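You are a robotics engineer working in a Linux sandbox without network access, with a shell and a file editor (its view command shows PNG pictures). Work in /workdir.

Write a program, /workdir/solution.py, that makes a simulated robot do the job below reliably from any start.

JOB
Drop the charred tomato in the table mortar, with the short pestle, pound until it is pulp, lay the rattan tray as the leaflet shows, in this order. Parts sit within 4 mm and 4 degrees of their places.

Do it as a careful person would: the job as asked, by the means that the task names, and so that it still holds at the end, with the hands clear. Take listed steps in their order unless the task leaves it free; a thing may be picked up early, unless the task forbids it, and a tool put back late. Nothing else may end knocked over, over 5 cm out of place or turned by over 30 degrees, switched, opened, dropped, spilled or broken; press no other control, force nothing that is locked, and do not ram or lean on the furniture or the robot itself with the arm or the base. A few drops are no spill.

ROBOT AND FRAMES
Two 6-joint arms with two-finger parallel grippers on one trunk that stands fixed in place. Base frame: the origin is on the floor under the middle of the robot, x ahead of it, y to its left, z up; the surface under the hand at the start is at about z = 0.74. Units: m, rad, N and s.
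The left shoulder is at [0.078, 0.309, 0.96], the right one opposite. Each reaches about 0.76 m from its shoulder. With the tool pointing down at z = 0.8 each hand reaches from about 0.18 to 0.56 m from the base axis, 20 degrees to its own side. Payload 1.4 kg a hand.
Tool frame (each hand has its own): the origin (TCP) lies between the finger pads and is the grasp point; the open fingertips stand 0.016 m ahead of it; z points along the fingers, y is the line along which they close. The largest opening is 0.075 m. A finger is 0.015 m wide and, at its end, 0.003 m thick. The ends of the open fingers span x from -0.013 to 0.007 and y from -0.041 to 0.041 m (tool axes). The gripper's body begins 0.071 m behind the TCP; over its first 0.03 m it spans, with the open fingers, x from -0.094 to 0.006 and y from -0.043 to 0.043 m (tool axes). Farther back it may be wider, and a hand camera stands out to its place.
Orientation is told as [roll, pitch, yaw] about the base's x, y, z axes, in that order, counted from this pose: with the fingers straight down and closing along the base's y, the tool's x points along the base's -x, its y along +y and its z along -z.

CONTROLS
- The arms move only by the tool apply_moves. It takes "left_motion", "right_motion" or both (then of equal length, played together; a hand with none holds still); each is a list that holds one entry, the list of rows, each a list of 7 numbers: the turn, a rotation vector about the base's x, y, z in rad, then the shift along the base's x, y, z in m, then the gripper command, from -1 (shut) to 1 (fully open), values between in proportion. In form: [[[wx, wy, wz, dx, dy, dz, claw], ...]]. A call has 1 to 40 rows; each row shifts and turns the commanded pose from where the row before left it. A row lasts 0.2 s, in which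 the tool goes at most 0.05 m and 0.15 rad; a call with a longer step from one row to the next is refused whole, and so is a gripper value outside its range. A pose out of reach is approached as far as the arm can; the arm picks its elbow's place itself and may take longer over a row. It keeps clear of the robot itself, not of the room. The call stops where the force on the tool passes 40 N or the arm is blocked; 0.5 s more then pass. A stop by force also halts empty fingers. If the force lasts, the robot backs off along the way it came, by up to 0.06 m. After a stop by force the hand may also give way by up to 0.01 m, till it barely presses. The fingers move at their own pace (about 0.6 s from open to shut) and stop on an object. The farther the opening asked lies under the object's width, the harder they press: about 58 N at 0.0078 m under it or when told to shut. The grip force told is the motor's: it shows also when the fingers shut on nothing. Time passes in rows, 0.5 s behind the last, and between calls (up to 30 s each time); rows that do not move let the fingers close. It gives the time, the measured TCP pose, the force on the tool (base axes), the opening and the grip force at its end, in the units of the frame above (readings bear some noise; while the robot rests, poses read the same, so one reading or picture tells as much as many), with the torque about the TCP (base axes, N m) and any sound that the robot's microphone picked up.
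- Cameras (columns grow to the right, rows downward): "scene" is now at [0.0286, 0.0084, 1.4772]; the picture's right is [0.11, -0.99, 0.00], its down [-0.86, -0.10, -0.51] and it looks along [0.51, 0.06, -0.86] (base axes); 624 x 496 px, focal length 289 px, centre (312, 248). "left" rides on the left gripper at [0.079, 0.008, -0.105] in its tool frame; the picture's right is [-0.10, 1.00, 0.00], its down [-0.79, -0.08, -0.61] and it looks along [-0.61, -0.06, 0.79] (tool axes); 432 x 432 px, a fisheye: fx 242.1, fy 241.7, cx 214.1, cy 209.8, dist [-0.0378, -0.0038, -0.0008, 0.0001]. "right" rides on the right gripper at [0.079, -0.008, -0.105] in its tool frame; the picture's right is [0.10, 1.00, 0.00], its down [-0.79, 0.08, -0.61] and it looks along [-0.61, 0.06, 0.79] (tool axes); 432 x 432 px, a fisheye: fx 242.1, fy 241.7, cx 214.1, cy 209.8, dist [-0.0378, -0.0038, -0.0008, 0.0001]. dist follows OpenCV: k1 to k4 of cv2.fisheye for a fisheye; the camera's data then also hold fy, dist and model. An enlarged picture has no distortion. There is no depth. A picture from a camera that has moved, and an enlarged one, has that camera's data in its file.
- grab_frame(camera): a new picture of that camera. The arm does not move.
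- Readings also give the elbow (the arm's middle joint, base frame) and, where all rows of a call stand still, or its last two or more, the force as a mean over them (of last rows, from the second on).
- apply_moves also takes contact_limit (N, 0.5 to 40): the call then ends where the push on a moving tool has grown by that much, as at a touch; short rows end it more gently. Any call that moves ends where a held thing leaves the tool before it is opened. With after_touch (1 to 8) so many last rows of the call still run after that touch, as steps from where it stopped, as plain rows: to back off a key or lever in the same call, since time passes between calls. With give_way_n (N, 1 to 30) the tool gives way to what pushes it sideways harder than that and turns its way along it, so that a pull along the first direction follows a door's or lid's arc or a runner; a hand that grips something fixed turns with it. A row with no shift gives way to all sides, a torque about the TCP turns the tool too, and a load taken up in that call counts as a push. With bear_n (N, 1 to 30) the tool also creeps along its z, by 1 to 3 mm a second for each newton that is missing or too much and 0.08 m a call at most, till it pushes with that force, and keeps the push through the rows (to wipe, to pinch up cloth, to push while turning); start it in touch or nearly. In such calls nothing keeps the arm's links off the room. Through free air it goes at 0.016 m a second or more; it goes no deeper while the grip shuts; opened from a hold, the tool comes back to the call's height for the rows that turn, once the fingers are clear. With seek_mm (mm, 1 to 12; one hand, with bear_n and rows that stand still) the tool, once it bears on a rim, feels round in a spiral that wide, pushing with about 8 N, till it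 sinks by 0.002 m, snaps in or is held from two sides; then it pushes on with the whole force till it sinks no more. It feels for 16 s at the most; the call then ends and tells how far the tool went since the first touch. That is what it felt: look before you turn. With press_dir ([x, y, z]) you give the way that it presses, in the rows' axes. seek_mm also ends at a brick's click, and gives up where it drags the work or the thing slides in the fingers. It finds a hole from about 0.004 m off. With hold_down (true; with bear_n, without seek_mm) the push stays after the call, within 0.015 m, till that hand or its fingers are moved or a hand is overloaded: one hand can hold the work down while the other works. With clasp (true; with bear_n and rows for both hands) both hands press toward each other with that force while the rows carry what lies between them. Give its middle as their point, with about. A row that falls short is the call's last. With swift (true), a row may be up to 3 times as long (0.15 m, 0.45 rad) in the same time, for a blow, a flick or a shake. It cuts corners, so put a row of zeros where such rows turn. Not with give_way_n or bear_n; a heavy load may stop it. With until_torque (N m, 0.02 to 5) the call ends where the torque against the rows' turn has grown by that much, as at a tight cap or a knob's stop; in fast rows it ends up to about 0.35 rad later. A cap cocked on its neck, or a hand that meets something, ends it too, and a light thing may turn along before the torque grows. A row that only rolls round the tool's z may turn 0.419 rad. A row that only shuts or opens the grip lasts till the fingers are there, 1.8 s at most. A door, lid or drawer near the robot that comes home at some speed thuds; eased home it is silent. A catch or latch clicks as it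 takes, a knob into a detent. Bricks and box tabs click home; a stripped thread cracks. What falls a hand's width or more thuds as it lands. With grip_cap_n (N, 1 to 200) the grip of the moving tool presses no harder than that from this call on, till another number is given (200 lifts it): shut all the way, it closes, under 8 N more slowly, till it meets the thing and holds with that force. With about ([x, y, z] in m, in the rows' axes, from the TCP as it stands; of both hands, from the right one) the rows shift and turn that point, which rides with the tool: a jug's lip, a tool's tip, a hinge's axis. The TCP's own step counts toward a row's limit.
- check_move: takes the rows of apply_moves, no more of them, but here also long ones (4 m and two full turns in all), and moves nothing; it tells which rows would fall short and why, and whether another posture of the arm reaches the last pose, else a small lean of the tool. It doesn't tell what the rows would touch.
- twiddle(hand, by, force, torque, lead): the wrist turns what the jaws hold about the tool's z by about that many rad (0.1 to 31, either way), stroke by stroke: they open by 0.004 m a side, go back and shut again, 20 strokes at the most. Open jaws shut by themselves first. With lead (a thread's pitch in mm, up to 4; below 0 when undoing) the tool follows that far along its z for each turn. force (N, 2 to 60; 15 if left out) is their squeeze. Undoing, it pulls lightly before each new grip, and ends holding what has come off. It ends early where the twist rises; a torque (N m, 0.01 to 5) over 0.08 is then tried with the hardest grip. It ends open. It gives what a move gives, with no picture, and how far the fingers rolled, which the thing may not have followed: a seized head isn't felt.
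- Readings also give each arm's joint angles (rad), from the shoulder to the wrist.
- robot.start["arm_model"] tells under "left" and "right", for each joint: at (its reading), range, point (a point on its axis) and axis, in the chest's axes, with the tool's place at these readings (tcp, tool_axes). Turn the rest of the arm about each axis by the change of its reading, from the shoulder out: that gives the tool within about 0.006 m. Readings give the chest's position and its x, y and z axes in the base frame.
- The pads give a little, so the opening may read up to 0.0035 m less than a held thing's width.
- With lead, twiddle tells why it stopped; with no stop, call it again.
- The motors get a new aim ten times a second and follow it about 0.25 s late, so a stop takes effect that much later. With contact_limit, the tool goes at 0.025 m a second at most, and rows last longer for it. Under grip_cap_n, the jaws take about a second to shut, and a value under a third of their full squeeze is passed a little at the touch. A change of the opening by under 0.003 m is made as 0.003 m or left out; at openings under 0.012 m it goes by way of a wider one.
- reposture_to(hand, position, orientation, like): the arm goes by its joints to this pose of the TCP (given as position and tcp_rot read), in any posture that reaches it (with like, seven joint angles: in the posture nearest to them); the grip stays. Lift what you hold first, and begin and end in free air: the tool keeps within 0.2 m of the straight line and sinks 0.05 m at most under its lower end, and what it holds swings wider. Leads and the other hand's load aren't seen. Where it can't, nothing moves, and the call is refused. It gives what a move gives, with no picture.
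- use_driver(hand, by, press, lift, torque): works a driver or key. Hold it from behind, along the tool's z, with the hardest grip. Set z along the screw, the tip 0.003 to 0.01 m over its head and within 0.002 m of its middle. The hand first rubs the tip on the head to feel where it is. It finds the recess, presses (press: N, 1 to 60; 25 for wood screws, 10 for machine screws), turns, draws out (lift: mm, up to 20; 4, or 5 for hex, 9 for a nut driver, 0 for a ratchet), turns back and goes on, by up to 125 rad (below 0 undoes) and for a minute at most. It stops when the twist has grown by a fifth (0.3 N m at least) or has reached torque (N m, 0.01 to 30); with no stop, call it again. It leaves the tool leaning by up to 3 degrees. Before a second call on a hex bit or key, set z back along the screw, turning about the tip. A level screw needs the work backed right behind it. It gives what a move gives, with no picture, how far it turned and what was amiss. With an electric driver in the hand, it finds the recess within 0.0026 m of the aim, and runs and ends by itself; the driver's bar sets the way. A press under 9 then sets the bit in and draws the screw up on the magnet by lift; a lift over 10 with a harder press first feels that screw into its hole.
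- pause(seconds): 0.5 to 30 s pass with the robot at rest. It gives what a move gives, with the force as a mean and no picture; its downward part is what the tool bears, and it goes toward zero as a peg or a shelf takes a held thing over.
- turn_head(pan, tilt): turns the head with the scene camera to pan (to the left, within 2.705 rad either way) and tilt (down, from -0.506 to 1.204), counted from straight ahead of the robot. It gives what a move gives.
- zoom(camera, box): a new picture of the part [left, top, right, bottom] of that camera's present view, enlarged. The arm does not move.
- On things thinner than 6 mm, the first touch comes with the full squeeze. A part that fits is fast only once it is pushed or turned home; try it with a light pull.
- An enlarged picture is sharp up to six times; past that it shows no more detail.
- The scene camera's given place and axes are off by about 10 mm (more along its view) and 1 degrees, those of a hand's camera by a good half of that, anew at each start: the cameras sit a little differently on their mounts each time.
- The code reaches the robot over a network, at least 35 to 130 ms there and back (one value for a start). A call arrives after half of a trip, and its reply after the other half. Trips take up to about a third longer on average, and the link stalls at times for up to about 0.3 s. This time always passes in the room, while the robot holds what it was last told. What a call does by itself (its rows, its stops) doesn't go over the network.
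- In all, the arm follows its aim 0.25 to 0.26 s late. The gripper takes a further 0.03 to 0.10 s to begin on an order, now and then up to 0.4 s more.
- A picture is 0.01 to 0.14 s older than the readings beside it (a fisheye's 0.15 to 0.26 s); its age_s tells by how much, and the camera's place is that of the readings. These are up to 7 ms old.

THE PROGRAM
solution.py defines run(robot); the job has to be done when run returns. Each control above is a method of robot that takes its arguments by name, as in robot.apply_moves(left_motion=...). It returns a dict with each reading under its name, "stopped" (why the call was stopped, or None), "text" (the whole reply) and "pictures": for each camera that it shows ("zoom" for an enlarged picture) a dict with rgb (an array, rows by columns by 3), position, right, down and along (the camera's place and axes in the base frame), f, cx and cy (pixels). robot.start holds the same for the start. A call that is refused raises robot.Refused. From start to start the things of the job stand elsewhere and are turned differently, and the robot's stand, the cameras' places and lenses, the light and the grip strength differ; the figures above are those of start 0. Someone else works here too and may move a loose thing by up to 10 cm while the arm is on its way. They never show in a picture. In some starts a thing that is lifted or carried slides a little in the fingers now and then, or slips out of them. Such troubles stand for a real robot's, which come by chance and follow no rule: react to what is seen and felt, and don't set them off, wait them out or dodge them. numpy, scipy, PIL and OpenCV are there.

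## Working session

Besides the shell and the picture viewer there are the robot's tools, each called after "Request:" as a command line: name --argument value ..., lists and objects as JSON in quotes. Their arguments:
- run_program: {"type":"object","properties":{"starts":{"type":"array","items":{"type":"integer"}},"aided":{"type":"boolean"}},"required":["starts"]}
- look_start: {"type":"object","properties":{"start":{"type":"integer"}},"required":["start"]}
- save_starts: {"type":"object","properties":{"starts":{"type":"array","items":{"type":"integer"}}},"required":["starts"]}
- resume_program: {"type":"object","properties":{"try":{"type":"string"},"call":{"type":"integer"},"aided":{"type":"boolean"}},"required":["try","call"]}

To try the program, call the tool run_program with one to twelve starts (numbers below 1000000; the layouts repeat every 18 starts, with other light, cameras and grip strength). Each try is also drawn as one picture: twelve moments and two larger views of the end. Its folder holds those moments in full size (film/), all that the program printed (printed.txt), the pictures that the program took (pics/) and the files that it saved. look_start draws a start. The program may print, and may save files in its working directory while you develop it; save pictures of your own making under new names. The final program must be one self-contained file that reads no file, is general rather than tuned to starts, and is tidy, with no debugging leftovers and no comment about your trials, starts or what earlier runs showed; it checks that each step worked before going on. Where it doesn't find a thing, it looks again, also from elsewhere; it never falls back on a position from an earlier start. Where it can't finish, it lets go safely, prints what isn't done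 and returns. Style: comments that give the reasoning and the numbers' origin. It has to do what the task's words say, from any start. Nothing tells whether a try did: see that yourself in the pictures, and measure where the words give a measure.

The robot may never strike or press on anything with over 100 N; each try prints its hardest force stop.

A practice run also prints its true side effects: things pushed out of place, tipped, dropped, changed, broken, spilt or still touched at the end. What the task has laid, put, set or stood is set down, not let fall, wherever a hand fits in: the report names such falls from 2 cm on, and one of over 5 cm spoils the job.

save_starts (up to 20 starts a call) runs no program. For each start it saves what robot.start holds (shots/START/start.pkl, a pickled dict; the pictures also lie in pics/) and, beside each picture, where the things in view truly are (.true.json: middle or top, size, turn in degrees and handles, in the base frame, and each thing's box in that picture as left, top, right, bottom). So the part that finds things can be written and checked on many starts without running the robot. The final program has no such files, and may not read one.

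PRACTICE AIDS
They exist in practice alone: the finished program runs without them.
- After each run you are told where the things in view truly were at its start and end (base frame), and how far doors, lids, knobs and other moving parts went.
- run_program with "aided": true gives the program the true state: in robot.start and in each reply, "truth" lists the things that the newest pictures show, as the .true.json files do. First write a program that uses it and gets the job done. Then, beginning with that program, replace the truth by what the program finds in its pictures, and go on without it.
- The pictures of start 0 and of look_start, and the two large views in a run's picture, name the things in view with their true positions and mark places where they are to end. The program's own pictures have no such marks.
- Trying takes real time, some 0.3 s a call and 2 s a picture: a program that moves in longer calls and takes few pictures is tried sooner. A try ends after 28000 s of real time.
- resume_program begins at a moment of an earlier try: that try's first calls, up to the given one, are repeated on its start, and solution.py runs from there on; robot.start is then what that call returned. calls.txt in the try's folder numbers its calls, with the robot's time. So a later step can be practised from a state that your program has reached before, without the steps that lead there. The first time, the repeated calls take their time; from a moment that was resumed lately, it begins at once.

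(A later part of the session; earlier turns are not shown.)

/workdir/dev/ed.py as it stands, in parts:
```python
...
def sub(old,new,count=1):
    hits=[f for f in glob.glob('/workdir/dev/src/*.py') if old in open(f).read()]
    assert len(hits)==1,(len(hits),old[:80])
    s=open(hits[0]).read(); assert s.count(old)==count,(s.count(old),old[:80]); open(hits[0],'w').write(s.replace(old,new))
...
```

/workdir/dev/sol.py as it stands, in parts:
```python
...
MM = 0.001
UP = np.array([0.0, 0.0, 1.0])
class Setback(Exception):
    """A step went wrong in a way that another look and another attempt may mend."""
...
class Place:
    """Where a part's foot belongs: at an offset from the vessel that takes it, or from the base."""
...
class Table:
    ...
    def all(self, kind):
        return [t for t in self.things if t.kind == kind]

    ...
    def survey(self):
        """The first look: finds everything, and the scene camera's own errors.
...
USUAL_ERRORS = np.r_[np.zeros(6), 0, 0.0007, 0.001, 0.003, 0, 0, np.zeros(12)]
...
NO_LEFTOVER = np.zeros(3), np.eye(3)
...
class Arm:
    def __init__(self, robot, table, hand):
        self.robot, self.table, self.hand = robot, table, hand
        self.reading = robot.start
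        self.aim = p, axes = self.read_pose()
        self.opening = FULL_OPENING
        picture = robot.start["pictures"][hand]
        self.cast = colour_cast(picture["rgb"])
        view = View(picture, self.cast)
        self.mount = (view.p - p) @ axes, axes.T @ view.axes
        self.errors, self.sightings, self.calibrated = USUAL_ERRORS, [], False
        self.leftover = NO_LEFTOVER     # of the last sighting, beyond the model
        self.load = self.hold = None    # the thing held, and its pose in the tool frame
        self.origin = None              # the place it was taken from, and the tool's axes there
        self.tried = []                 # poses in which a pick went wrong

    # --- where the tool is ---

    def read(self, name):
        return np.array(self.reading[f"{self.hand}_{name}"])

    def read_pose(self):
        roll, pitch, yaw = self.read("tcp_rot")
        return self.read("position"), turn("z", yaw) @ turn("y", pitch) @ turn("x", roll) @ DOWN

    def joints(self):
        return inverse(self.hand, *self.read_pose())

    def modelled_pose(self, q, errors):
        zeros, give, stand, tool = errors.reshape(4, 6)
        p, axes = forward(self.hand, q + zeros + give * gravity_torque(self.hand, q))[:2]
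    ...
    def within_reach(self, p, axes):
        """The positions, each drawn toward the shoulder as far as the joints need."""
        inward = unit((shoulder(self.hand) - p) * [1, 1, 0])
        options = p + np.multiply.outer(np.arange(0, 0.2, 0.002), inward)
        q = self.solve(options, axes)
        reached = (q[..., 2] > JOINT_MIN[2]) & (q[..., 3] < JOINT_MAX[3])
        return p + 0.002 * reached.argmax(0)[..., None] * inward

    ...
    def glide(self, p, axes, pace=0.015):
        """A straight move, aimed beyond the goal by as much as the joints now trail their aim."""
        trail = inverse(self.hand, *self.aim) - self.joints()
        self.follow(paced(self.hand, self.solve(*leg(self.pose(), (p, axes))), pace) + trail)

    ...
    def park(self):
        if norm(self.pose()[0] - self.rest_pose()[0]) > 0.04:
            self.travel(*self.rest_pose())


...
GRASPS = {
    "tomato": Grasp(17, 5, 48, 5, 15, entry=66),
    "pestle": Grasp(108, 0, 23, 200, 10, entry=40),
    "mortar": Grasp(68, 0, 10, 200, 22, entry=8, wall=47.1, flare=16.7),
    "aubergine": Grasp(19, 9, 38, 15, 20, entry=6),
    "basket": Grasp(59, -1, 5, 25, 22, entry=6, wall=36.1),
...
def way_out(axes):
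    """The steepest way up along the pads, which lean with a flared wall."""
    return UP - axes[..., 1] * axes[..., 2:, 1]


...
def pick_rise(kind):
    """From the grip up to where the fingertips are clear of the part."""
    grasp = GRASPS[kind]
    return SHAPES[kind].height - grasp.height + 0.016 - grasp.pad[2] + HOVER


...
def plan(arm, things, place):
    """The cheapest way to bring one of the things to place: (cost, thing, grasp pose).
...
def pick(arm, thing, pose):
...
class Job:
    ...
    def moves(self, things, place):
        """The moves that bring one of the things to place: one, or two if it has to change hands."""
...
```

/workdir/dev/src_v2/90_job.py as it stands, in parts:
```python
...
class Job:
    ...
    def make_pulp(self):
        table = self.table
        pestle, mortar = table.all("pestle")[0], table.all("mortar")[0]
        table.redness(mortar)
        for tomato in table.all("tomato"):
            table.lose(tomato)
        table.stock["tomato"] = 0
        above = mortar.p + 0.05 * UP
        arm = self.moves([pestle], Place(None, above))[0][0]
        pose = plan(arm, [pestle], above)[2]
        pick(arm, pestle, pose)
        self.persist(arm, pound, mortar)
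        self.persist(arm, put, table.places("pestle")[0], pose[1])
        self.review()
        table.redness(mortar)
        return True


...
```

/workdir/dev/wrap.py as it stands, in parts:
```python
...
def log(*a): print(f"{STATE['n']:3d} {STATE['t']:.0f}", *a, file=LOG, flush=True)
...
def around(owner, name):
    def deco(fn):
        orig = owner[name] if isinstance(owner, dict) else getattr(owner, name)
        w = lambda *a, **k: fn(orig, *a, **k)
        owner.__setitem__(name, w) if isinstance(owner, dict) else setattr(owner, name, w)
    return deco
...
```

```bash
cd /workdir/dev; cat src/80_handling.py
```

```text
# ---------------------------------------------------------------------------------------------
# Picking and placing
# ---------------------------------------------------------------------------------------------

class Grasp:
    """How a part is held.  Given in mm, N and degrees."""

    def __init__(self, height, ahead, width, force, tilt, entry, wall=0, flare=0):
        self.height = height * MM   # of the gripped point over the part's foot
        self.pad = np.array([ahead / 3 - 3, 0, ahead]) * MM  # where that point lies between the fingers
        self.width = width * MM     # of the part there
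        self.force = force
        self.tilt = np.radians(tilt)    # of the tool, where reach leaves a choice
        self.entry = entry * MM     # depth of the ring or vessel that the part goes into
        self.wall = wall * MM       # vessels too wide for the jaws are held by the wall, this far out
        self.flare = np.radians(flare)  # of that wall
        self.opening = self.width + (24 if flare else 18) * MM


# Soft food dents from 7 N on, and the jaws overshoot a light squeeze a little.
GRASPS = {
    "tomato": Grasp(17, 5, 48, 5, 15, entry=66),
    "pestle": Grasp(108, 0, 23, 200, 10, entry=40),
    "mortar": Grasp(68, 0, 10, 200, 22, entry=8, wall=47.1, flare=16.7),
    "aubergine": Grasp(19, 9, 38, 15, 20, entry=6),
    "basket": Grasp(59, -1, 5, 25, 22, entry=6, wall=36.1),
    "rice ball": Grasp(27, 12, 54, 4, 15, entry=55),
    "lid": Grasp(47.5, 6, 19, 30, 20, entry=28),
}
TILTS = np.radians(np.arange(0, 64, 3))
SWINGS = np.radians(np.arange(-96, 97, 6))
HOVER = 0.014   # over the thing or its place, for the look before the last stretch


def way_out(axes):
    """The steepest way up along the pads, which lean with a flared wall."""
    return UP - axes[..., 1] * axes[..., 2:, 1]


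def stance_cost(arm, p, axes, opening, obstacles, rise):
    """What speaks against each tool pose and the way out of it; inf where it won't do."""
    axes = axes[..., None, :, :]
    p = p[..., None, :] + np.linspace(0, rise, 3 if rise else 1)[:, None] * way_out(axes)
    slack = joint_room(arm.solve(p, axes)).min(-1)
    cost, usable = np.full(slack.shape, np.inf), slack > 0.04
    if usable.any():
        centres, radii, wanted = gripper_spheres(opening)
        swept = carried_along(centres, p[usable], axes[usable])
        room = ((gaps(swept, obstacles) - radii) / wanted).min(1)
        tightest = np.array([room[:, wanted < 6 * MM].min(1), room[:, wanted > 6 * MM].min(1)])
        cost[usable] = np.where(tightest.min(0) > 0.3, (np.maximum(0, 2 - tightest) ** 2).sum(0), np.inf)
    return cost + np.maximum(0, 1 - slack / 0.25) ** 2


def bearing(arm, point):
    return np.arctan2(*(point - shoulder(arm.hand))[1::-1])


def grasp_poses(arm, kind, foot):
    """Tool poses that hold a part standing at foot: by tilt, by side of the wall, by swing."""
    grasp = GRASPS[kind]
    tilt, side, swing = np.meshgrid(TILTS, (1, -1) if grasp.wall else (0,), SWINGS, indexing="ij")
    azimuth = bearing(arm, foot) + swing
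    axes = tool_axes(azimuth, tilt, -side * grasp.flare)
    spot = foot + grasp.height * UP + (side * grasp.wall)[..., None] * heading(azimuth + np.pi / 2)
    return spot - apply(axes, grasp.pad), axes


def pick_rise(kind):
    """From the grip up to where the fingertips are clear of the part."""
    grasp = GRASPS[kind]
    return SHAPES[kind].height - grasp.height + 0.016 - grasp.pad[2] + HOVER


def release_opening(kind):
    """In a basket there is room only to ease the jaws off a rice ball."""
    return GRASPS[kind].width + (3 if kind == "rice ball" else 6 if kind == "tomato" else 12) * MM


def place_costs(arm, kind, p, axes, obstacles):
    """Costs of letting go in these poses, and how far over its seat the part must stay for the
    fingers to fit into the vessel."""
    entry, opening = GRASPS[kind].entry, release_opening(kind)
    gap = np.zeros(p.shape[:-1])
    if kind not in ("tomato", "rice ball"):
        return stance_cost(arm, p, axes, opening, obstacles, entry + HOVER) + 0.2 * SWINGS ** 2, gap
    way_in = stance_cost(arm, p + 0.04 * UP, axes, opening, obstacles, entry + HOVER - 0.04)
    best, going = np.full(gap.shape, np.inf), np.isfinite(way_in)
    for height in np.arange(0.038, 0, -0.002):
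        cost = np.full(gap.shape, np.inf)
        cost[going] = stance_cost(arm, p[going] + height * UP, axes[going], opening, obstacles, 0)
        cost += way_in + (height / 0.009) ** 2
        gap[cost < best] = height
        best, going = np.minimum(best, cost), np.isfinite(cost)
    return best + 0.2 * SWINGS ** 2, gap


def plan(arm, things, place):
    """The cheapest way to bring one of the things to place: (cost, thing, grasp pose).

    A part has to stand upright at both ends, so the tool has the same tilt at both.
    """
    kind, best = things[0].kind, (np.inf, None, None)
    grasp = GRASPS[kind]
    around = [t for t in arm.table.things if t not in things or norm(t.p - place) > t.size]
    placing = place_costs(arm, kind, *grasp_poses(arm, kind, place), around)[0].min(2, keepdims=True)
    for thing in things if np.isfinite(placing).any() else ():
        p, axes = grasp_poses(arm, kind, thing.p)
        p, axes = thing.p + (p - thing.p) @ upright(thing.axes[:, 2]), upright(thing.axes[:, 2]).T @ axes
        cost = stance_cost(arm, p, axes, grasp.opening, arm.table.things, pick_rise(kind))
        cost += placing + 0.2 * SWINGS ** 2 + 2 * (TILTS[:, None, None] - grasp.tilt) ** 2
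        for tried_p, tried_axes in arm.tried:
            cost += 2 * np.exp(-(norm(p - tried_p) / 0.03) ** 2 - (norm(norm(axes - tried_axes)) / 0.4) ** 2)
        k = np.unravel_index(cost.argmin(), cost.shape)
        if cost[k] < best[0]:
            best = cost[k], thing, (p[k], axes[k])
    return best


def upright(axis):
    """The least turn that sets this axis vertical."""
    return rot(unit(np.cross(axis, UP)) * np.arccos(np.clip(axis[2], -1, 1)))


def sight(arm, thing):
    """Looks for the thing where it is believed to be, and corrects that belief."""
    table, near = arm.table, np.arange(-0.012, 0.0121, 0.002)
    others = [t for t in table.things if t is not thing]
    for _ in range(2):
        view = arm.look()
        if thing is None or (thing is table.tray and table.weave.marks(view, table.things, 3 * MM)):
            return
        found = [thing.copy()]
        fit([view], {found[0]: doubt(3 * MM, 0.5 * MM, 0.02)}, others, (4, 2))
        found += candidates(view, thing.kind, thing.p + lattice(near, near, [0]), others,
                            doubt(0.01, 0.5 * MM, 0.02), thing.axes, count=1)
        # Chance fits reach a likeness of 0.6, but hardly just where the thing is expected.
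        scores = [likeness(view, t, others) - 0.3 * (norm(t.middle - thing.middle) > 4 * MM) for t in found]
        if max(scores) > 0.35:
            if thing is not table.tray:
                thing.p = thing.p + (found[np.argmax(scores)].middle - thing.middle) * [1, 1, 0]
            return
        arm.grip(arm.opening)
    raise Setback(f"the {thing.kind} is not where it was")


def pick(arm, thing, pose):
    grasp, offset, axes = GRASPS[thing.kind], pose[0] - thing.p, pose[1]
    above = offset + pick_rise(thing.kind) * way_out(axes)
    arm.tried.append(pose)
    arm.opening = grasp.opening
    arm.travel(thing.p + above + SAG / 2 * UP, axes)
    sight(arm, thing)
    arm.settle(thing.p + above, axes, 3 * MM, SAG)
    arm.glide(thing.p + offset, axes)
    sight(arm, thing)
    arm.settle(thing.p + offset, axes, MM, 1.3 * MM)
    arm.origin = Place(None, arm.table.footing(thing.kind, thing.p)), axes
    arm.take_up(thing)
    arm.grip(0, rows=8, grip_cap_n=grasp.force)
    if abs(arm.read("grip_width") - grasp.width + MM) > 3 * MM + 0.2 * grasp.width:
        let_go(arm)
        raise Setback(f"the fingers missed the {thing.kind}")
    p, axes = arm.pose()
    arm.glide(p + pick_rise(thing.kind) * UP, axes)
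    arm.look(fresh=True)
    arm.tried.clear()


def holding_pose(arm, foot, axes):
    """The tool pose nearest to these axes at which the load stands upright at foot."""
    axes = upright(axes @ arm.hold.axes[:, 2]) @ axes
    return foot - axes @ arm.hold.p, axes


def placing_stance(arm, place):
    """The best tool axes for setting the load down as it now lies in the hand, and the gap left."""
    axes = swung(holding_pose(arm, place, arm.pose()[1])[1], bearing(arm, place) + SWINGS)
    cost, gap = place_costs(arm, arm.load.kind, place - apply(axes, arm.hold.p), axes, arm.obstacles())
    if not np.isfinite(cost.min()):
        raise Setback(f"the {arm.load.kind} cannot be set down as it is held")
    return axes[cost.argmin()], gap[cost.argmin()]


def put(arm, place, axes=None):
    """Sets the load down.  It is lined up just over the rim, so that the last stretch is short."""
    thing, entry, gap = arm.load, GRASPS[arm.load.kind].entry, 0
    exact = 4 * MM if thing.kind == "tomato" or place.vessel is None else MM
    if axes is None:
        axes, gap = placing_stance(arm, place.p)
    arm.travel(*holding_pose(arm, place.p + (entry + HOVER + SAG) * UP, axes))
    sight(arm, place.vessel)
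    # If it catches on the rim, the pictures were a little off: it then tries round the place.
    for shift in [np.zeros(3)] * 2 + list(1.5 * MM * heading(np.radians([0, 180, 90, 270]))):
        gate = shift + (entry + 7 * MM) * UP
        arm.glide(*holding_pose(arm, place.p + gate, axes))
        sight(arm, place.vessel)
        arm.settle(*holding_pose(arm, place.p + gate, axes), exact, 4 * MM, arm.hold.p)
        if arm.lower(place.p + shift + (gap and gap + 4 * MM) * UP) < 3 * MM + exact:
            break
        arm.relax()
    else:
        raise Setback(f"the {thing.kind} does not go into its place")
    if gap:
        arm.settle(*holding_pose(arm, place.p + gap * UP, axes), 0.7 * exact, 1.5 * exact, arm.hold.p)
    let_go(arm)
    thing.p, thing.axes = np.r_[thing.p[:2], place.p[2]], np.eye(3)


def pound(arm, mortar):
    """Strikes, harder by and by, till the pestle goes down to the floor where the tomato was."""
    floor = Place(mortar, SEATS["tomato"][1] * UP)
    axes = placing_stance(arm, floor.p + 0.03 * UP)[0]
    arm.travel(*holding_pose(arm, mortar.p + (mortar.shape.height + HOVER + SAG) * UP, axes))
    left = SHAPES["tomato"].height
    for blow in range(30):
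        if blow % 3 == 0:
            sight(arm, mortar)
        stroke = min(0.035 + 0.01 * (blow // 6), 0.065)
        raised = holding_pose(arm, floor.p + (max(left - 0.014, 0) + stroke) * UP, axes)
        arm.follow(paced(arm.hand, arm.solve(*leg(arm.pose(), raised)), 0.03))
        arm.settle(*raised, 3 * MM, 4 * MM, arm.hold.p)
        try:
            arm.nudge(-stroke * UP, swift=True)
            left = (arm.load.p - floor.p)[2]
        except Setback:
            arm.grip(0)     # a stop on force is no mishap here, so long as the pestle is still held
        if left < 6 * MM:
            break
    arm.glide(*holding_pose(arm, mortar.p + (mortar.shape.height + HOVER) * UP, axes))
    return left < 6 * MM


def let_go(arm):
    kind = arm.load.kind
    arm.load = arm.hold = None
    arm.relax()
    eased = arm.read("grip_width") + 4 * MM
    arm.grip(eased if kind == "rice ball" else max(release_opening(kind), eased), rows=4)
    # Opened in a basket the fingers would wedge there and lift it, so they close again a little.
    # If they then still find the ball, they had no room to open, and try a little higher.
    for _ in range(4 if kind == "rice ball" else 0):
        arm.grip(0.045, rows=5)
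        if arm.read("grip_width") < 0.048:
            break
        arm.nudge(4 * MM * UP)
        arm.grip(release_opening(kind), rows=4)
    p, axes = arm.pose()
    arm.glide(arm.within_reach(p + max(pick_rise(kind), GRASPS[kind].entry) * UP, axes), axes)
```

```bash
cd /workdir/dev; cat src/90_job.py; cat wrap.py; cat build.py; cat ed.py
```

```text
# ---------------------------------------------------------------------------------------------
# The job
# ---------------------------------------------------------------------------------------------

# The steps in their order; from the mortar on they are the leaflet's.
STEPS = {"tomato": "the tomato in the mortar", "pulp": "the tomato pounded to pulp",
         "pestle": "the pestle back in its cup", "mortar": "the mortar in the tray's middle ring",
         "aubergine": "an aubergine in each small ring", "basket": "a basket in each large ring",
         "rice ball": "a rice ball in each basket", "lid": "a lid on each basket"}
TOLERANCE = 4 * MM
NEARBY = 0.015      # a part this near its place is in or on its vessel


class Job:
    def __init__(self, robot):
        self.robot, self.table = robot, Table(robot)
        self.arms = [Arm(robot, self.table, hand) for hand in SIDE]
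        self.whole_tomato, self.pulped = None, False
        self.settings = {}  # how often each part has been set into a place
        self.passed = set()  # the steps that have once been seen done

    # --- looking ---

    def prepare(self):
        for arm in self.arms:
            arm.park()
        self.table.survey()
        before = self.table.tray.p
        for arm in self.arms:
            arm.calibrate()
            arm.park()
        self.review()
        if norm(self.table.tray.p - before) > 2 * MM:
            raise Setback("the tray was moved while the arms were measured against it")
        self.scout()

    def review(self):
        for arm in self.arms:
            arm.park()
        self.table.review([arm.load for arm in self.arms])

    def scout(self):
        """The hands look for whatever the scene camera misses."""
        table = self.table
        for spot in [np.r_[mat.mean(0), TABLE] for mat in table.mats] + [table.tray.p]:
            arm = min(self.arms, key=lambda a: norm(shoulder(a.hand) - spot))
            if table.missing() and arm.load is None:
                axes = tool_axes(bearing(arm, spot), 0.3)
                arm.travel(arm.within_reach(spot + [-0.02, 0, 0.22], axes), axes)
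                table.search([arm.look()])
                arm.park()

    def unfilled(self, kind, allowed):
        """The places that lack a thing of this kind, and the things that are in no place."""
        things, empty = self.table.all(kind), []
        for place in self.table.places(kind):
            seated = [t for t in things if norm(t.p - place.p) < allowed(t) and t.lean < PERCHED]
            things = [t for t in things if t not in seated]
            empty += [] if seated else [place]
        return empty, things

    def leeway(self, thing):
        """How far off its place a part is left alone.

        At first that is the tolerance less the scene camera's error of about 1 mm.  It widens
        with each setting, as one more would hardly do better, and once the step is passed.
        Other parts are centred by their vessels or lie too deep in them to be taken again, and
        a filled basket has no room for a finger.
        """
        filled = any(norm((t.p - thing.p)[:2]) < NEARBY for t in self.table.all("rice ball"))
        if thing.kind not in RINGS or filled:
            return NEARBY
        settings = 5 if thing.kind in self.passed else self.settings.get(thing, 1)
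        return TOLERANCE - MM + 0.4 * MM * (settings - 1)

    def done(self, step, allowed=None):
        if step == "pulp" or (step == "tomato" and self.whole_tomato):
            return step == "tomato" or self.pulped
        return (len(self.table.places(step)) == STOCK[step]
                and not self.unfilled(step, allowed or self.leeway)[0])

    # --- carrying ---

    def is_free(self, kind, spots, besides=None):
        """Whether a thing of this kind would have 15 mm to spare at each of these spots."""
        return np.all([(norm((spots - t.p)[..., :2]) > t.shape.radius + SHAPES[kind].radius + 0.015)
                       | (t is self.table.tray) * (spots[..., 2] > TABLE + TRAY_FLOOR / 2)
                       for t in self.table.things if t is not besides], axis=0)

    def waypoints(self, kind):
        """Free places where one arm can leave a thing for the other, the likeliest first."""
        table, radius = self.table, SHAPES[kind].radius
        spots = table.ground(table.tray.p + lattice(np.arange(-0.3, 0.1, 0.015),
                                                    np.arange(-0.45, 0.45, 0.015), [0]))
        # Between the mats there is sure to be table, but a mat's rim is no place to stand.
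        between = cv2.convexHull(np.vstack(table.mats).astype(np.float32))[:, 0]
        spots = spots[(depth_within(between, spots) > radius) & self.is_free(kind, spots)
                      & (abs(table.inside_mats(spots)) > radius + 0.015)
                      & (spots[:, 2] < TABLE + TRAY_FLOOR / 2)]
        chosen = [ring for ring in table.places(kind) if kind in RINGS and self.is_free(kind, ring.p)]
        for spot in sorted(spots, key=lambda p: max(norm(p - shoulder(hand)) for hand in SIDE)):
            if len(chosen) < 7 and all(norm(spot - other.p) > 0.06 for other in chosen):
                chosen.append(Place(None, spot))
        return chosen

    def moves(self, things, place):
        """The moves that bring one of the things to place: one, or two if it has to change hands."""
        options = []
        for arm in self.arms:
            cost, thing, _ = plan(arm, things, place.p)
            options.append((cost, [(arm, thing, place)]))
        if not np.isfinite(min(cost for cost, _ in options)):
            for spot in self.waypoints(things[0].kind):
                for giver, taker in (self.arms, self.arms[::-1]):
                    cost, thing, _ = plan(giver, things, spot.p)
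                    if thing is not None:
                        origin, thing.p = thing.p, spot.p
                        cost += plan(taker, [thing], place.p)[0]
                        thing.p = origin
                        options.append((cost, [(giver, thing, spot), (taker, thing, place)]))
        cost, moves = min(options, key=lambda option: option[0])
        if not np.isfinite(cost):
            raise Setback(f"no arm can bring the {things[0].kind} to its place")
        return moves

    def carry(self, things, place):
        for arm, thing, spot in self.moves(things, place):
            pose = plan(arm, [thing], spot.p)[2]
            if pose is None or thing in self.table.lost:
                raise Setback(f"the {thing.kind} cannot be taken over")
            pick(arm, thing, pose)
            put(arm, spot)
            self.settings[thing] = self.settings.get(thing, 0) + (spot is place)
            self.review()

    # --- the steps ---

    def lay(self, kind):
        """Brings one thing of this kind to a place that lacks one."""
        empty, things = self.unfilled(kind, self.leeway)
        if not (empty and things):
            raise Setback(f"a {kind if empty else SEATS[kind][0]} is not to be seen")
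        for place in empty:
            askew = [t for t in things if norm((t.p - place.p)[:2]) < 2 * t.shape.radius]
            if askew:
                return self.carry(askew, place)
        return self.carry(things, empty[0])

    def make_pulp(self):
        table = self.table
        if not all(table.all(kind) for kind in ("pestle", "mortar", "cup")):
            raise Setback("pestle, cup and mortar are not all to be seen")
        pestle, mortar = table.all("pestle")[0], table.all("mortar")[0]
        above = mortar.p + 0.05 * UP
        arm = self.moves([pestle], Place(None, above))[0][0]
        # From here on the tomato loses its shape, and only its colour is watched.
        self.whole_tomato = self.whole_tomato or table.redness(mortar)
        table.things, table.stock["tomato"] = [t for t in table.things if t.kind != "tomato"], 0
        pick(arm, pestle, plan(arm, [pestle], above)[2])
        arm.origin = table.places("pestle")[0], arm.origin[1]
        flattened = pound(arm, mortar)
        put(arm, *arm.origin)
        self.review()
        # Pulp is at least 2.5 times as bright as the charred skin and the shade beside it.
        self.pulped = flattened and table.redness(mortar) > 1.6 * self.whole_tomato

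    def recover(self):
        """Frees the hands and finds out how things stand.  A load goes back where it came from."""
        for arm in self.arms:
            if arm.load is not None:
                try:
                    arm.grip(0, rows=8)
                except Setback:
                    self.table.lose(arm.load)
                    arm.load = arm.hold = None
        self.review()
        for arm in self.arms:
            if arm.load is not None:
                place, axes = arm.origin
                # Should this fail as well, the next attempt goes to a free spot near this arm.
                spare = min(self.waypoints(arm.load.kind), key=lambda s: norm(s.p - place.p)
                            + (norm(s.p - place.p) < 0.03))
                arm.origin = spare, None
                if place.vessel is None and not self.is_free(arm.load.kind, place.p, arm.load):
                    place, axes = arm.origin
                put(arm, place, axes)
                self.review()
        self.scout()

    def insist(self, action, times=3):
        """Does something, anew after each setback; the last one is passed on."""
        for _ in range(times - 1):
            try:
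                return action()
            except (Setback, self.robot.Refused) as setback:
                print(f"Trying again: {setback}.")
        return action()

    def work(self):
        """Takes the first step that the pictures do not show as done, till none is left."""
        self.insist(self.prepare)
        attempts = {step: 5 + 3 * STOCK.get(step, 0) for step in STEPS}
        while step := next((step for step in STEPS if not self.done(step)), None):
            if attempts[step] == 0:
                raise Setback("too many attempts at one step")
            attempts[step] -= 1
            self.passed.update(list(STEPS)[:list(STEPS).index(step)])
            try:
                self.make_pulp() if step == "pulp" else self.lay(step)
            except (Setback, self.robot.Refused) as setback:
                print(f"Trying again: {setback}.")
                self.insist(self.recover)

    def withdraw(self):
        """Sets down whatever is still held, on whatever is beneath it, and clears the hands."""
        for arm in self.arms:
            if arm.holds_load():
                arm.travel(*holding_pose(arm, arm.origin[0].p + 0.1 * UP, arm.pose()[1]))
                arm.lower(self.table.ground(arm.load.p))
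                let_go(arm)
            arm.load = arm.hold = None
            arm.park()

    def report(self):
        for step, text in STEPS.items():
            # A pestle has more play in its cup than the parts on the tray are allowed.
            if not self.done(step, lambda thing: NEARBY if thing.kind == "pestle" else TOLERANCE):
                print(f"Not done: {text}.")


def run(robot):
    job = Job(robot)
    for stage in (job.work, lambda: job.insist(job.withdraw)):
        try:
            stage()
        except (Setback, robot.Refused) as setback:
            print(f"Giving up: {setback}.")
    job.report()
# ======== development wrapper ========
import pickle, time, copy, traceback, os, glob
cv2.setNumThreads(1)
np.set_printoptions(precision=1, suppress=True, linewidth=200)
LOG = open('log.txt', 'w'); REC = open('rec.pkl', 'wb'); STATE = {'n': 0, 't': 0, 'job': None}
def log(*a): print(f"{STATE['n']:3d} {STATE['t']:.0f}", *a, file=LOG, flush=True)
def rec(kind, **k): pickle.dump(dict(kind=kind, n=STATE['n'], **k), REC); REC.flush()
def ser(t): return None if t is None else (t.kind, t.p.copy(), t.axes.copy())
def arm_state(a): return dict({k: copy.copy(v) for k, v in a.__dict__.items() if k not in ('robot', 'table', 'reading', 'load', 'hold', 'view')}, reading={k: v for k, v in a.reading.items() if k not in ('pictures', 'arm_model', 'truth')}, hold=ser(a.hold), load=a.table.things.index(a.load) if a.load in a.table.things else None)
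def table_state(T): return dict(things=[ser(t) for t in T.things], mats=T.mats, stock=dict(T.stock), cam=(T.camera.p, T.camera.axes), cast=T.cast)
class Spy:
    def __init__(s, r): s.r = r; s.start = r.start; s.Refused = r.Refused
    def __getattr__(s, name):
        def f(**k):
            o = getattr(s.r, name)(**k); STATE['n'] += 1; STATE['t'] = o.get('time', STATE['t'])
            rec('call', name=name, args=k, reply={a: b for a, b in o.items() if a != 'pictures'})
            extra = [l for l in o['text'].split('\n') if not l.startswith(('time', 'left', 'right', 'chest', 'head')) and l.strip()] if name == 'apply_moves' else []
            if o.get('stopped') or any(w in o['text'] for w in ('sound', 'heard', 'reach', 'thud')): log('  !!', o.get('stopped'), extra)
            return o
        return f
def around(owner, name):
    def deco(fn):
        orig = owner[name] if isinstance(owner, dict) else getattr(owner, name)
        w = lambda *a, **k: fn(orig, *a, **k)
        owner.__setitem__(name, w) if isinstance(owner, dict) else setattr(owner, name, w)
    return deco
G = globals()
@around(Arm, 'look')
def _(orig, a, *x, **k):
    before = dict(arm=arm_state(a), table=table_state(a.table)); p0, R0 = a.pose(); h0 = ser(a.hold)
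    try: return orig(a, *x, **k)
    finally:
        p, R = a.pose(); rec('look', before=before, arm=arm_state(a), table=table_state(a.table), pose=(p, R))
        log('  look', (p - p0) * 1e3, np.degrees(rotvec(R @ R0.T)), *(['held', (a.hold.p - h0[1]) * 1e3, np.degrees(rotvec(a.hold.axes @ h0[2].T)), 'lean %.1f' % np.degrees(a.load.lean)] if h0 and a.hold else []))
@around(Arm, 'calibrate')
def _(orig, a):
    m = a.mount[0]; orig(a); e = a.errors; log('calibrated', a.hand, len(a.sightings), 'mount', (a.mount[0] - m) * 1e3, np.degrees(e[:6]), e[12:15] * 1e3, np.degrees(e[15:18]))
@around(Arm, 'settle')
def _(orig, a, p, axes, tol, up, point=np.zeros(3), **k):
    off = lambda: (a.pose()[0] + a.pose()[1] @ point - p - axes @ point) * 1e3
    o = off(); n = STATE['n']; r = orig(a, p, axes, tol, up, point, **k); log('  settle', STATE['n'] - n, o, off(), 'ang %.1f' % np.degrees(norm(rotvec(a.pose()[1] @ axes.T)))); return r
@around(Arm, 'take_up')
def _(orig, a, t): orig(a, t); log('  gripped w %.1f f %.1f' % (a.read('grip_width') * 1e3, a.read('grip_force')))
@around(G, 'sight')
def _(orig, a, t, *x, **k):
    p = t and t.p; r = orig(a, t, *x, **k)
    if t and t.kind != 'tray': log('  sight', t.kind, (t.p - p) * 1e3)
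    return r
@around(G, 'pick')
def _(orig, a, t, pose, *x): log('PICK', a.hand, t.kind, t.p * 1e3, 'tilt %.0f' % np.degrees(np.arccos(-pose[1][2, 2]))); return orig(a, t, pose, *x)
@around(G, 'put')
def _(orig, a, place, *x): STATE['place'] = place; log(' PUT', place.p * 1e3); return orig(a, place, *x)
@around(G, 'let_go')
def _(orig, a, *x): log('  release off', (a.load.p - STATE.get('place', a.load).p) * 1e3, 'lean %.1f' % np.degrees(a.load.lean), 'F', a.read('ft_force')); return orig(a, *x)
@around(Table, 'read_tray')
def _(orig, T, v): orig(T, v); rec('weave', rgb=v.rgb.astype(np.uint8), pose=(v.p, v.axes), focal=v.focal, centre=v.centre, tray=ser(T.tray)); log('tray', T.tray.p * 1e3, round(np.degrees(rotvec(T.tray.axes)[2]), 1), 'missing', T.missing())
@around(Table, 'review')
def _(orig, T, *x):
    before = table_state(T); old = {t: t.p for t in T.things}; n = STATE['n']; V = orig(T, *x)
    rec('review', first=n + 1, before=before, table=table_state(T), arms=[arm_state(a) for a in STATE['job'].arms], job={k: v for k, v in STATE['job'].__dict__.items() if isinstance(v, (bool, int, float))})
    log('review', *[f'{t.kind} {(t.p - old[t]) * 1e3}' for t in T.things if t in old and norm(t.p - old[t]) > 1e-3], *[f'LOST {t.kind}' for t in old if t not in T.things], *[f'NEW {t.kind} {t.p * 1e3} {np.degrees(t.lean):.0f}' for t in T.things if t not in old]); return V
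@around(Job, '__init__')
def _(orig, j, r): orig(j, r); STATE['job'] = j
@around(Setback, '__init__')
def _(orig, s, m): orig(s, m); log('SETBACK', m)
@around(Arm, 'play')
def _(orig, a, rows, **k):
    orig(a, rows, **k)
    if k.get('swift'): log('  blow', (a.load.p - a.table.all('mortar')[0].p) * 1e3, a.read('ft_force'))
@around(Job, 'lay')
def _(orig, j, kind):
    r = orig(j, kind)
    if r: log('DONE', kind, *[min(((t.p - pl.p) * 1e3 for t in j.table.all(kind)), key=norm) for pl in j.table.places(kind)])
    return r
@around(Arm, 'lower')
def _(orig, a, g): n = STATE['n']; r = orig(a, g); log('  lower', STATE['n'] - n, (a.load.p - g) * 1e3, 'F', a.read('ft_force')); return r
@around(Table, 'redness')
def _(orig, T, m): r = orig(T, m); log('redness %.0f' % r); return r
def records(d):
    f = open(d + '/rec.pkl', 'rb'); out = []
    while True:
        try: out.append(pickle.load(f))
        except EOFError: return out
def restore(robot, d, n):
    """The job as it was at the review that ended with call n."""
    import json
    from PIL import Image
    R = records(d); s = [r for r in R if r['kind'] == 'review' and r['n'] == n][0]; w = [r for r in R if r['kind'] == 'weave' and r['n'] <= n][0]
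    robot.start = dict(robot.start, pictures={c: dict(json.load(open(f'{d}/pics/000_{c}.json')), rgb=np.array(Image.open(f'{d}/pics/000_{c}.png').convert('RGB'))) for c in ('scene', 'left', 'right')})
    open('parent.txt', 'w').write(d)
    j = Job(robot); T = j.table; t = s['table']; T.things = [Thing(*x) for x in t['things']]; T.tray = T.all('tray')[0]; T.mats, T.stock = t['mats'], t['stock']; T.camera.p, T.camera.axes = t['cam']
    v = View(dict(robot.start['pictures']['scene'], rgb=w['rgb']), T.cast); v.p, v.axes = w['pose']; v.focal, v.centre = w['focal'], w['centre']; tr = Thing(*w['tray']); T.weave = Weave(v, tr, [tr]); T.weave.tray = T.tray; rec(**{k: x for k, x in w.items() if k != 'n'})
    for a, st in zip(j.arms, s['arms']): a.__dict__.update(st)
    j.__dict__.update(s['job'])
    return j
_run = G.get('run')
def run(robot):
    t0 = time.time(); c0 = time.process_time()
    try: G.get('experiment', _run)(Spy(robot))
    except Exception: log(traceback.format_exc()); print(traceback.format_exc()[-100:])
    log('end: real %.0f cpu %.0f' % (time.time() - t0, time.process_time() - c0))
import glob,sys
def source(): return ''.join(open(f).read() for f in sorted(glob.glob('/workdir/dev/src/*.py'))).rstrip()+'\n'
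if __name__=='__main__':
    s=source(); open('/workdir/dev/sol.py','w').write(s)
    if len(sys.argv)>1:
        for f in sys.argv[1:]:
            if f!='final': s+='\n\n'+open(f).read()
        open('/workdir/solution.py','w').write(s)
import glob
def sub(old,new,count=1):
    hits=[f for f in glob.glob('/workdir/dev/src/*.py') if old in open(f).read()]
    assert len(hits)==1,(len(hits),old[:80])
    s=open(hits[0]).read(); assert s.count(old)==count,(s.count(old),old[:80]); open(hits[0],'w').write(s.replace(old,new))
def span(a,b,new):
    """replace from a up to (not including) b; b None = end of file"""
    hits=[f for f in glob.glob('/workdir/dev/src/*.py') if a in open(f).read()]
    assert len(hits)==1,(len(hits),a[:80])
    s=open(hits[0]).read(); assert s.count(a)==1,a; i=s.index(a); j=len(s) if b is None else s.index(b,i+1); open(hits[0],'w').write(s[:i]+new+s[j:])
```

```bash
cd /workdir/dev; cat all2.sh; ls -t | head -30; ls /tmp/*.txt /tmp/*.log 2>/dev/null | head; ls /workdir
```

```text
export OMP_NUM_THREADS=1 OPENBLAS_NUM_THREADS=1; python t2.py 0 1 2 3 4 5 6 7 8 > /tmp/o1 2>&1 & sleep 2; python t2.py 9 10 11 12 13 14 15 16 17 > /tmp/o2 2>&1; wait; cat /tmp/o1 /tmp/o2
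sol.py
t2.py
e1.py
x4.py
t9.py
t4.py
t8.py
t7.py
rs.py
rp.py
tools.py
src_v2
balls.py
t6.py
t5.py
ev.py
slides.py
raw.py
chk.py
wrap.py
src_v1
x3.py
fr.py
ba2.py
t1.py
x2.py
t3.py
show.py
x1.py
ed.py
dev
pics
runs
shots
solution.py
start0
```

```bash
cd /workdir/dev; cat t2.py; cat /tmp/o1 /tmp/o2 | cut -c1-420; cat chk.py; cat show.py; cat tools.py | head -50
```

```text
from tools import *
class Fake:
    def __init__(s,n): s.start=pickle.load(open(f'../shots/{n}/start.pkl','rb'))
def tilt(R): return round(np.degrees(np.arccos(-R[2,2])))
def mock(n):
    J=Job(Fake(n)); T=J.table; tr=json.load(open(f'../shots/{n}/pics/000_scene.true.json'))['things']; T.things=true_things(n); T.tray=T.all('tray')[0]
    yaw={t['name']:np.radians(t['yaw']+90) for t in tr}; T.tray.axes=turn('z',yaw['rattan tray'])
    box=np.array([[1,1],[-1,1],[-1,-1],[1,-1]])
    cl=np.mean([t.p for t in T.all('basket')+T.all('lid')],0); cr=T.all('tomato')[0].p+turn('z',yaw['table mortar'])@[-.05,0,0]
    T.mats=[cl[:2]+(box*[.175,.125])@turn('z',yaw['rice basket'])[:2,:2].T,cr[:2]+(box*[.175,.135])@turn('z',yaw['table mortar'])[:2,:2].T]
    return J
if __name__=='__main__':
  for n in map(int,sys.argv[1:]):
    J=mock(n); T=J.table; out=[]; RM=[]; t0=time.time()
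    for kind in ('tomato','mortar','aubergine','basket','rice ball','lid'):
        todo=T.all(kind); out.append('|')
        for place in T.places(kind):
            try:
                for arm,thing,PL in J.moves(todo,place):
                    pl=PL.p; c,_,pose=plan(arm,[thing],pl); up=(pose[0]+pick_rise(kind)*way_out(pose[1])+SAG/2*UP,pose[1]); arm.opening=GRASPS[kind].opening; arm.reading=dict(arm.reading); arm.reading[arm.hand+'_grip_width']=GRASPS[kind].width
                    r1=arm.route(arm.rest_pose(),up); arm.pose=lambda:pose; arm.take_up(thing); arm.opening=0
                    ax,gap=placing_stance(arm,pl); h=holding_pose(arm,pl+(GRASPS[kind].entry+HOVER+SAG)*UP,ax); r2=arm.route(up,h); RM.append((min(r2[1][5:-4],default=1),len(paced(arm.hand,r2[0],np.clip(0.7*r2[1][1:],.012,.04))),kind[:3])); arm.load=None; thing.p=pl
                    out.append(f"{arm.hand[0].upper()}{tilt(ax)}:{c:.0f}"+(f"g{gap*1000:.0f}" if gap else '')+(f'>({pl[2]:.3f})' if PL is not place else ''))
                todo.remove(thing)
            except Setback as e:
                out.append('FAIL '+str(e)[-14:]); t=todo.pop(); t.p=place.p
                for a in J.arms: a.load=None
    print(n,T.tray.p[:2],*out,round(time.time()-t0),"%.0f"%(min(RM)[0]*1e3),min(RM)[2],max(r[1] for r in RM),flush=True)
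0 [0.54 0.04] | R18:4g12 | R31:0 | R24:0>(0.740) L24:0 R30:0 R24:0 | L45:2 L27:0 L27:0 | R54:16g28 R36:11g24 R18:8g22 | L48:1 L15:0 L30:0 25 14 bas 39
1 [0.48 0.04] | R18:4g12 | R29:0 | R21:0>(0.740) L18:0 R21:0 R21:0 | L33:0 L27:0 L27:0 | R45:12g26 R33:10g24 R15:8g22 | L39:0 L15:0 L21:0 29 9 bas 38
2 [0.52 0.04] | R18:4g12 | R29:0 | R27:0 R18:0>(0.740) L21:0 R21:0 | L39:1 L27:0 L27:0 | R54:14g28 R15:8g22 R33:10g24 | L45:0 L27:0 L15:0 35 17 bas 40
3 [0.41 0.09] | R18:4g12 | R29:0 | R21:0>(0.808) L21:0 R21:0 R21:0 | L27:0 L27:0 L27:0 | R36:11g24 R33:10g24 R15:8g22 | L21:0 L15:0 L21:0 44 21 bas 33
4 [0.47 0.05] | R18:4g12 | R29:0 | R18:0>(0.745) L21:0 R21:0 R21:0 | L30:0 L27:0 L27:0 | R45:12g26 R33:10g24 R15:8g22 | L36:0 L15:0 L21:0 37 11 bas 37
5 [0.48 0.05] | R18:4g12 | R29:0 | R21:0>(0.808) L21:0 R21:0 R21:0 | L30:0 L27:0 L27:0 | R45:12g26 R33:10g24 R15:8g22 | L36:0 L15:0 L21:0 35 7 bas 36
6 [0.52 0.09] | R18:4g12 | L31:0 | R24:0>(0.740) L21:0 R33:0 R27:0 | L39:1 L27:0 L27:0 | R24:0g2>(0.740) L42:12g26 R45:12g26 R18:8g22 | L42:0 L15:0 L33:0 44 15 bas 34
7 [0.48 0.  ] | R18:4g12 | R27:0 | R45:6 R21:0 R21:0 | L36:0 L27:0 L24:0 | R39:11g26 R24:9g22 R15:8g22 | L42:0 L15:0 L27:0 24 11 bas 34
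8 [0.44 0.05] | R18:4g12 | R27:0 | R21:0>(0.745) L21:0 R21:0 R21:0 | L27:0 L27:0 L24:0 | R36:11g24 R27:9g24 R15:8g22 | L30:0 L15:0 L18:0 36 20 bas 31
9 [0.49 0.04] | R18:4g12 | R29:0 | R21:0 R18:0>(0.740) L21:0 R21:0 | L36:0 L27:0 L27:0 | R48:12g26 R15:8g22 R33:10g24 | L39:0 L24:0 L21:0 27 19 bas 34
10 [0.51 0.05] | R18:4g12 | R29:0 | R27:0 R24:0>(0.745) L21:0 R27:0 | L39:1 L27:0 L27:0 | R54:14g28 R15:8g22 R36:10g24 | L42:0 L27:0 L33:0 30 20 bas 32
11 [ 0.53 -0.1 ] | R18:4g12 | R27:0 | R42:1 R24:0 R27:0 | R39:1 L27:0 L42:1 | R42:12g26 R21:8g22 R15:8g22 | L15:0>(0.740) R42:0 L21:0 L48:1 33 11 bas 35
12 [0.53 0.05] | R18:4g12 | R31:0 | R24:0>(0.740) L21:0 R30:0 R27:0 | L45:1 L27:0 L27:0 | R18:0g2>(0.740) L48:12g26 R39:11g26 R18:8g22 | L48:0 L15:0 L27:0 57 12 bas 38
13 [0.5 0.1] | R18:4g12 | R31:0 | R30:0 R27:0>(0.745) L21:0 R27:0 | L33:0 L27:0 L27:0 | R54:25g38 R18:8g22 R42:11g26 | L36:0 L21:0 L27:0 36 21 bas 31
14 [0.53 0.09] | R18:4g12 | L31:0 | R24:0>(0.740) L21:0 R30:0 R27:0 | L42:1 L27:0 L27:0 | R21:0g2>(0.745) L42:12g26 R48:12g26 R18:8g22 | L45:0 L15:0 L33:0 45 9 bas 35
15 [0.48 0.1 ] | R18:4g12 | L29:0 | R18:0>(0.745) L21:0 R24:0 R21:0 | L27:0 L27:0 L27:0 | L45:12g26 R42:11g26 R15:8g22 | L33:0 L15:0 L24:0 34 15 bas 35
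16 [0.48 0.  ] | R18:4g12 | R27:0 | R45:6 R21:0 R21:0 | L36:0 L27:0 L27:0 | R39:11g26 R24:9g22 R15:8g22 | L42:0 L15:0 L27:0 30 19 bas 41
17 [0.43 0.05] | R18:4g12 | R27:0 | R21:0>(0.808) L21:0 R21:0 R21:0 | L27:0 L27:0 L24:0 | R36:10g24 R24:9g22 R15:8g22 | L27:0 L15:0 L18:0 33 20 bas 31
"""chk.py run...: last true offsets (aided runs)"""
from tools import *
def truths(R): return [(r['n'],r['reply']['truth']) for r in R if r['kind']=='call' and r['reply'].get('truth')]
def items(t): return t['things'] if isinstance(t,dict) else t
if __name__=='__main__':
  for d in sorted(sum([glob.glob(f'/workdir/runs/{a}*') for a in sys.argv[1:]],[])):
    R=records(d); last={}
    for n,t in truths(R):
        L=[(KIND[x['name']],np.array(x['centre'])*1e3,x) for x in items(t) if x['name'] in KIND]; tr=[x for x in L if x[0]=='tray']
        if not tr: continue
        c=tr[0][1]; yaw=[r for r in R if r['kind']=='weave'][0]['tray'][2]; ax=turn('z',np.radians(tr[0][2]['yaw']+90))
        for kind in ('mortar','aubergine','basket','rice ball','lid'):
            for k,m in enumerate(RINGS.get(kind,RINGS['basket'])):
                p=c+ax@m*1e3
                for kk,q,x in L:
                    if kk==kind and norm((q-p)[:2])<15 and q[2]<{'mortar':853,'aubergine':829,'basket':848,'rice ball':848,'lid':885}[kind]:
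                        ref=last['basket',k][2] if kind in('rice ball','lid') and ('basket',k) in last else p; last[kind,k]=((q-ref)[:2],x['tilt'],q)
    print(d[14:],*[f"{kind[:3]}"+''.join(f"({last[kind,k][0][0]:.0f},{last[kind,k][0][1]:.0f}"+(f" T{last[kind,k][1]})" if last[kind,k][1] else ")") for k in range(3) if (kind,k) in last) for kind in ('mortar','aubergine','basket','rice ball','lid')])
"""show.py scale cols run:n[,n..] ..."""
from tools import *
scale=float(sys.argv[1]); ims=[]
for arg in sys.argv[3:]:
    d,ns=arg.split(':'); R=records(d)
    for n in ns.split(','):
        raw=n.endswith('r'); n=int(n.rstrip('r'))
        r=[r for r in R if r['kind']=='look' and r['n']==n]; rv=[r for r in R if r['kind']=='review' and r['first']<=n<=r['n']]
        if r and not raw: a,v=look_view(d,R,r[0]); im=overlay(v,a.table.things,scale,a.load)[:int(340*scale)]
        elif rv and not raw: T=table_from(d,R,rv[0],rv[0]['table'],n); v=T.picture(); im=overlay(v,T.things,scale*.692)
        else:
            im=npic(d,n)['rgb']; k=scale*432/im.shape[1]; im=cv2.resize(im,None,fx=k,fy=k,interpolation=cv2.INTER_CUBIC if k>1 else cv2.INTER_AREA)[:int(343*scale)]
        ims.append(label(im,n))
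mont(ims,int(sys.argv[2]))
import sys,os,json,glob,pickle,time
sys.path.insert(0,'/workdir/dev')
import build; open('/workdir/dev/sol.py','w').write(build.source())
import sol
from sol import *
from PIL import Image
np.set_printoptions(precision=2,suppress=True,linewidth=200)
KIND={'charred tomato':'tomato','table mortar':'mortar','short pestle':'pestle','rattan tray':'tray','rice basket':'basket','sticky rice ball':'rice ball','basket lid':'lid','round aubergine':'aubergine'}
def pic(f):
    d=json.load(open(f.replace('.png','.json'))); d['rgb']=np.array(Image.open(f).convert('RGB')); return d
def true_things(T):
    if isinstance(T,int): T=json.load(open(f'/workdir/shots/{T%18}/pics/000_scene.true.json'))['things']
    L=[Thing(KIND[t['name']],[*t['centre'][:2],t['foot_top_z'][0]]) for t in T if t['name'] in KIND]
    return L+[Thing('cup',t.p) for t in L if t.kind=='pestle']
def mont(ims,cols,out='/tmp/a.png'):
    h=max(i.shape[0] for i in ims); w=max(i.shape[1] for i in ims); W=np.zeros((h*((len(ims)+cols-1)//cols),w*min(cols,len(ims)),3),np.uint8)
    for k,i in enumerate(ims): W[h*(k//cols):h*(k//cols)+i.shape[0],w*(k%cols):w*(k%cols)+i.shape[1]]=i if i.ndim==3 else i[...,None]
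    Image.fromarray(W).save(out)
def draw(v,pts,scale=1.,img=None,col=(0,255,255),r=0):
    if img is None: img=cv2.resize(v.rgb.astype(np.uint8),None,fx=scale,fy=scale,interpolation=cv2.INTER_CUBIC)
    for u in np.round((np.asarray(pts)+0.5)*scale-0.5).astype(int):
        if abs(u).max()<9999: cv2.circle(img,tuple(int(x) for x in u),r,col,-1)
    return img
def rdir(r): return r if os.path.isdir(str(r)) else sorted(glob.glob(f'/workdir/runs/*{r}'))[-1]
def records(d):
    f=open(rdir(d)+'/rec.pkl','rb'); out=[]
    while True:
        try: out.append(pickle.load(f))
        except Exception: return out
_P={}
def npic(d,n):
    d=rdir(d)
    if d not in _P: _P[d]=dict(zip([r['n'] for r in records(d) if r['kind']=='call' and r['name'] in('zoom','grab_frame')][::-1],sorted((f for f in glob.glob(d+'/pics/*.png') if '/000_' not in f),key=lambda f:-int(os.path.basename(f).split('_')[0]))))
    return pic(_P[d][n])
class Replay:
    Refused=KeyError
    def __init__(s,d,n,reading=None):
        s.d=rdir(d); s.n=n; root=open(s.d+'/parent.txt').read() if os.path.exists(s.d+'/parent.txt') else s.d; s.start=dict(reading or {},pictures={c:pic(f'{root}/pics/000_{c}.png') for c in ('scene','left','right')})
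    def grab_frame(s,camera): s.n+=1; return {'pictures':{camera:npic(s.d,s.n-1)}}
    def zoom(s,camera,box): s.n+=1; return {'pictures':{'zoom':npic(s.d,s.n-1)}}
_W={}
def table_from(d,R,r,t,n,reading=None):
    T=Table(Replay(d,n,reading)); T.things=[Thing(*x) for x in t['things']]; T.tray=T.all('tray')[0]; T.mats,T.stock=t['mats'],t['stock']; T.camera.p,T.camera.axes=t['cam']
    w=[x for x in R if x['kind']=='weave' and x['n']<n][0]
    if (d,w['n']) not in _W:
        v=View(dict(T.robot.start['pictures']['scene'],rgb=w['rgb']),T.cast); v.p,v.axes=w['pose']; v.focal,v.centre=w['focal'],w['centre']; _W.clear(); _W[d,w['n']]=Weave(v,Thing(*w['tray']),[Thing(*w['tray'])])
    T.weave=_W[d,w['n']]; T.weave.tray=T.tray; return T
def arm_from(d,R,r,before=True):
    s=r['before'] if before else r; st=s['arm']; T=table_from(d,R,r,s['table'],r['n'],st['reading']); a=Arm(T.robot,T,st['hand']); a.__dict__.update({k:v for k,v in st.items() if k!='cast'}); a.sightings=list(a.sightings)
    a.calibrated=True; a.hold=Thing(*st['hold']) if st['hold'] else None; a.load=T.things[st['load']] if st['load'] is not None else None; return a
```

```bash
cd /workdir/dev; cat > /tmp/e.py <<'EOF'
import sys; sys.path.insert(0,'/workdir/dev')
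from ed import *
sub('''    arm.glide(arm.within_reach(p + max(pick_rise(kind), GRASPS[kind].entry) * UP, axes), axes)''',
'''    above = p + max(pick_rise(kind), GRASPS[kind].entry) * way_out(axes)
    arm.glide(arm.within_reach(above, axes), axes)''')
sub('''    return GRASPS[kind].width + (3 if kind == "rice ball" else 6 if kind == "tomato" else 12) * MM''',
'''    return GRASPS[kind].opening - (15 if kind == "rice ball" else 12 if kind == "tomato" else 6) * MM''')
sub('''        self.errors, self.sightings, self.calibrated = USUAL_ERRORS, [], False
        self.leftover = NO_LEFTOVER     # of the last sighting, beyond the model
''','''        self.forget()
''')
sub('''    # --- where the tool is ---

''','''    # --- where the tool is ---

    def forget(self):
        self.errors, self.sightings, self.calibrated = USUAL_ERRORS, [], False
        self.leftover = NO_LEFTOVER     # of the last sighting, beyond the model

''')
sub('''        for arm in self.arms:
            arm.park()
        self.table.survey()''','''        for arm in self.arms:
            arm.forget()
            arm.park()
        self.table.survey()''')
sub('''        if not np.isfinite(min(cost for cost, _ in options)):
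''','''        # A comfortable move costs under 3, and a tight vessel adds up to 13 to that.
        if min(cost for cost, _ in options) > 3 + 13 * (things[0].kind in ("tomato", "rice ball")):
''')
sub('''                        cost += plan(taker, [thing], place.p)[0]
''','''                        cost += plan(taker, [thing], place.p)[0] + 2
''')
sub('''        above = mortar.p + 0.05 * UP
        arm = self.moves([pestle], Place(None, above))[0][0]
''','''        arm, (_, _, pose) = min(((arm, plan(arm, [pestle], mortar.p + 0.05 * UP)) for arm in self.arms),
                                key=lambda option: option[1][0])
        if pose is None:
            raise Setback("no arm can bring the pestle to the mortar")
''')
sub('''        pick(arm, pestle, plan(arm, [pestle], above)[2])
''','''        pick(arm, pestle, pose)
''')
s=open('/workdir/dev/wrap.py').read()
a=s.index("@around(Job, 'lay')"); b=s.index("@around(Arm, 'lower')")
s=s[:a]+'''@around(Job, 'carry')
def _(orig, j, things, place):
    orig(j, things, place); kind = things[0].kind
    log('DONE', kind, min(((t.p - place.p) * 1e3 for t in j.table.all(kind)), key=norm, default=None))
@around(Arm, 'route')
def _(orig, a, s, g):
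    r = orig(a, s, g); m = r[1][3:-3]
    if len(m) and m.min() < 0.015: log('  route room %.0f at %d/%d' % (m.min() * 1e3, m.argmin() + 3, len(r[1])))
    return r
'''+s[b:]
s=s.replace("if k not in ('robot', 'table', 'reading', 'load', 'hold', 'view')","if k not in ('robot', 'table', 'reading', 'load', 'hold', 'view', 'origin')")
s=s.replace("if isinstance(v, (bool, int, float))})","if isinstance(v, (bool, int, float, np.floating, np.bool_, set))})")
open('/workdir/dev/wrap.py','w').write(s)
EOF
python /tmp/e.py && python build.py wrap.py && cd /tmp && python -c "
import sys; sys.path.insert(0,'/workdir'); import solution" && cd /workdir/dev && python -m pyflakes sol.py 2>&1 | head
```

```text
python3.13: No module named pyflakes
```

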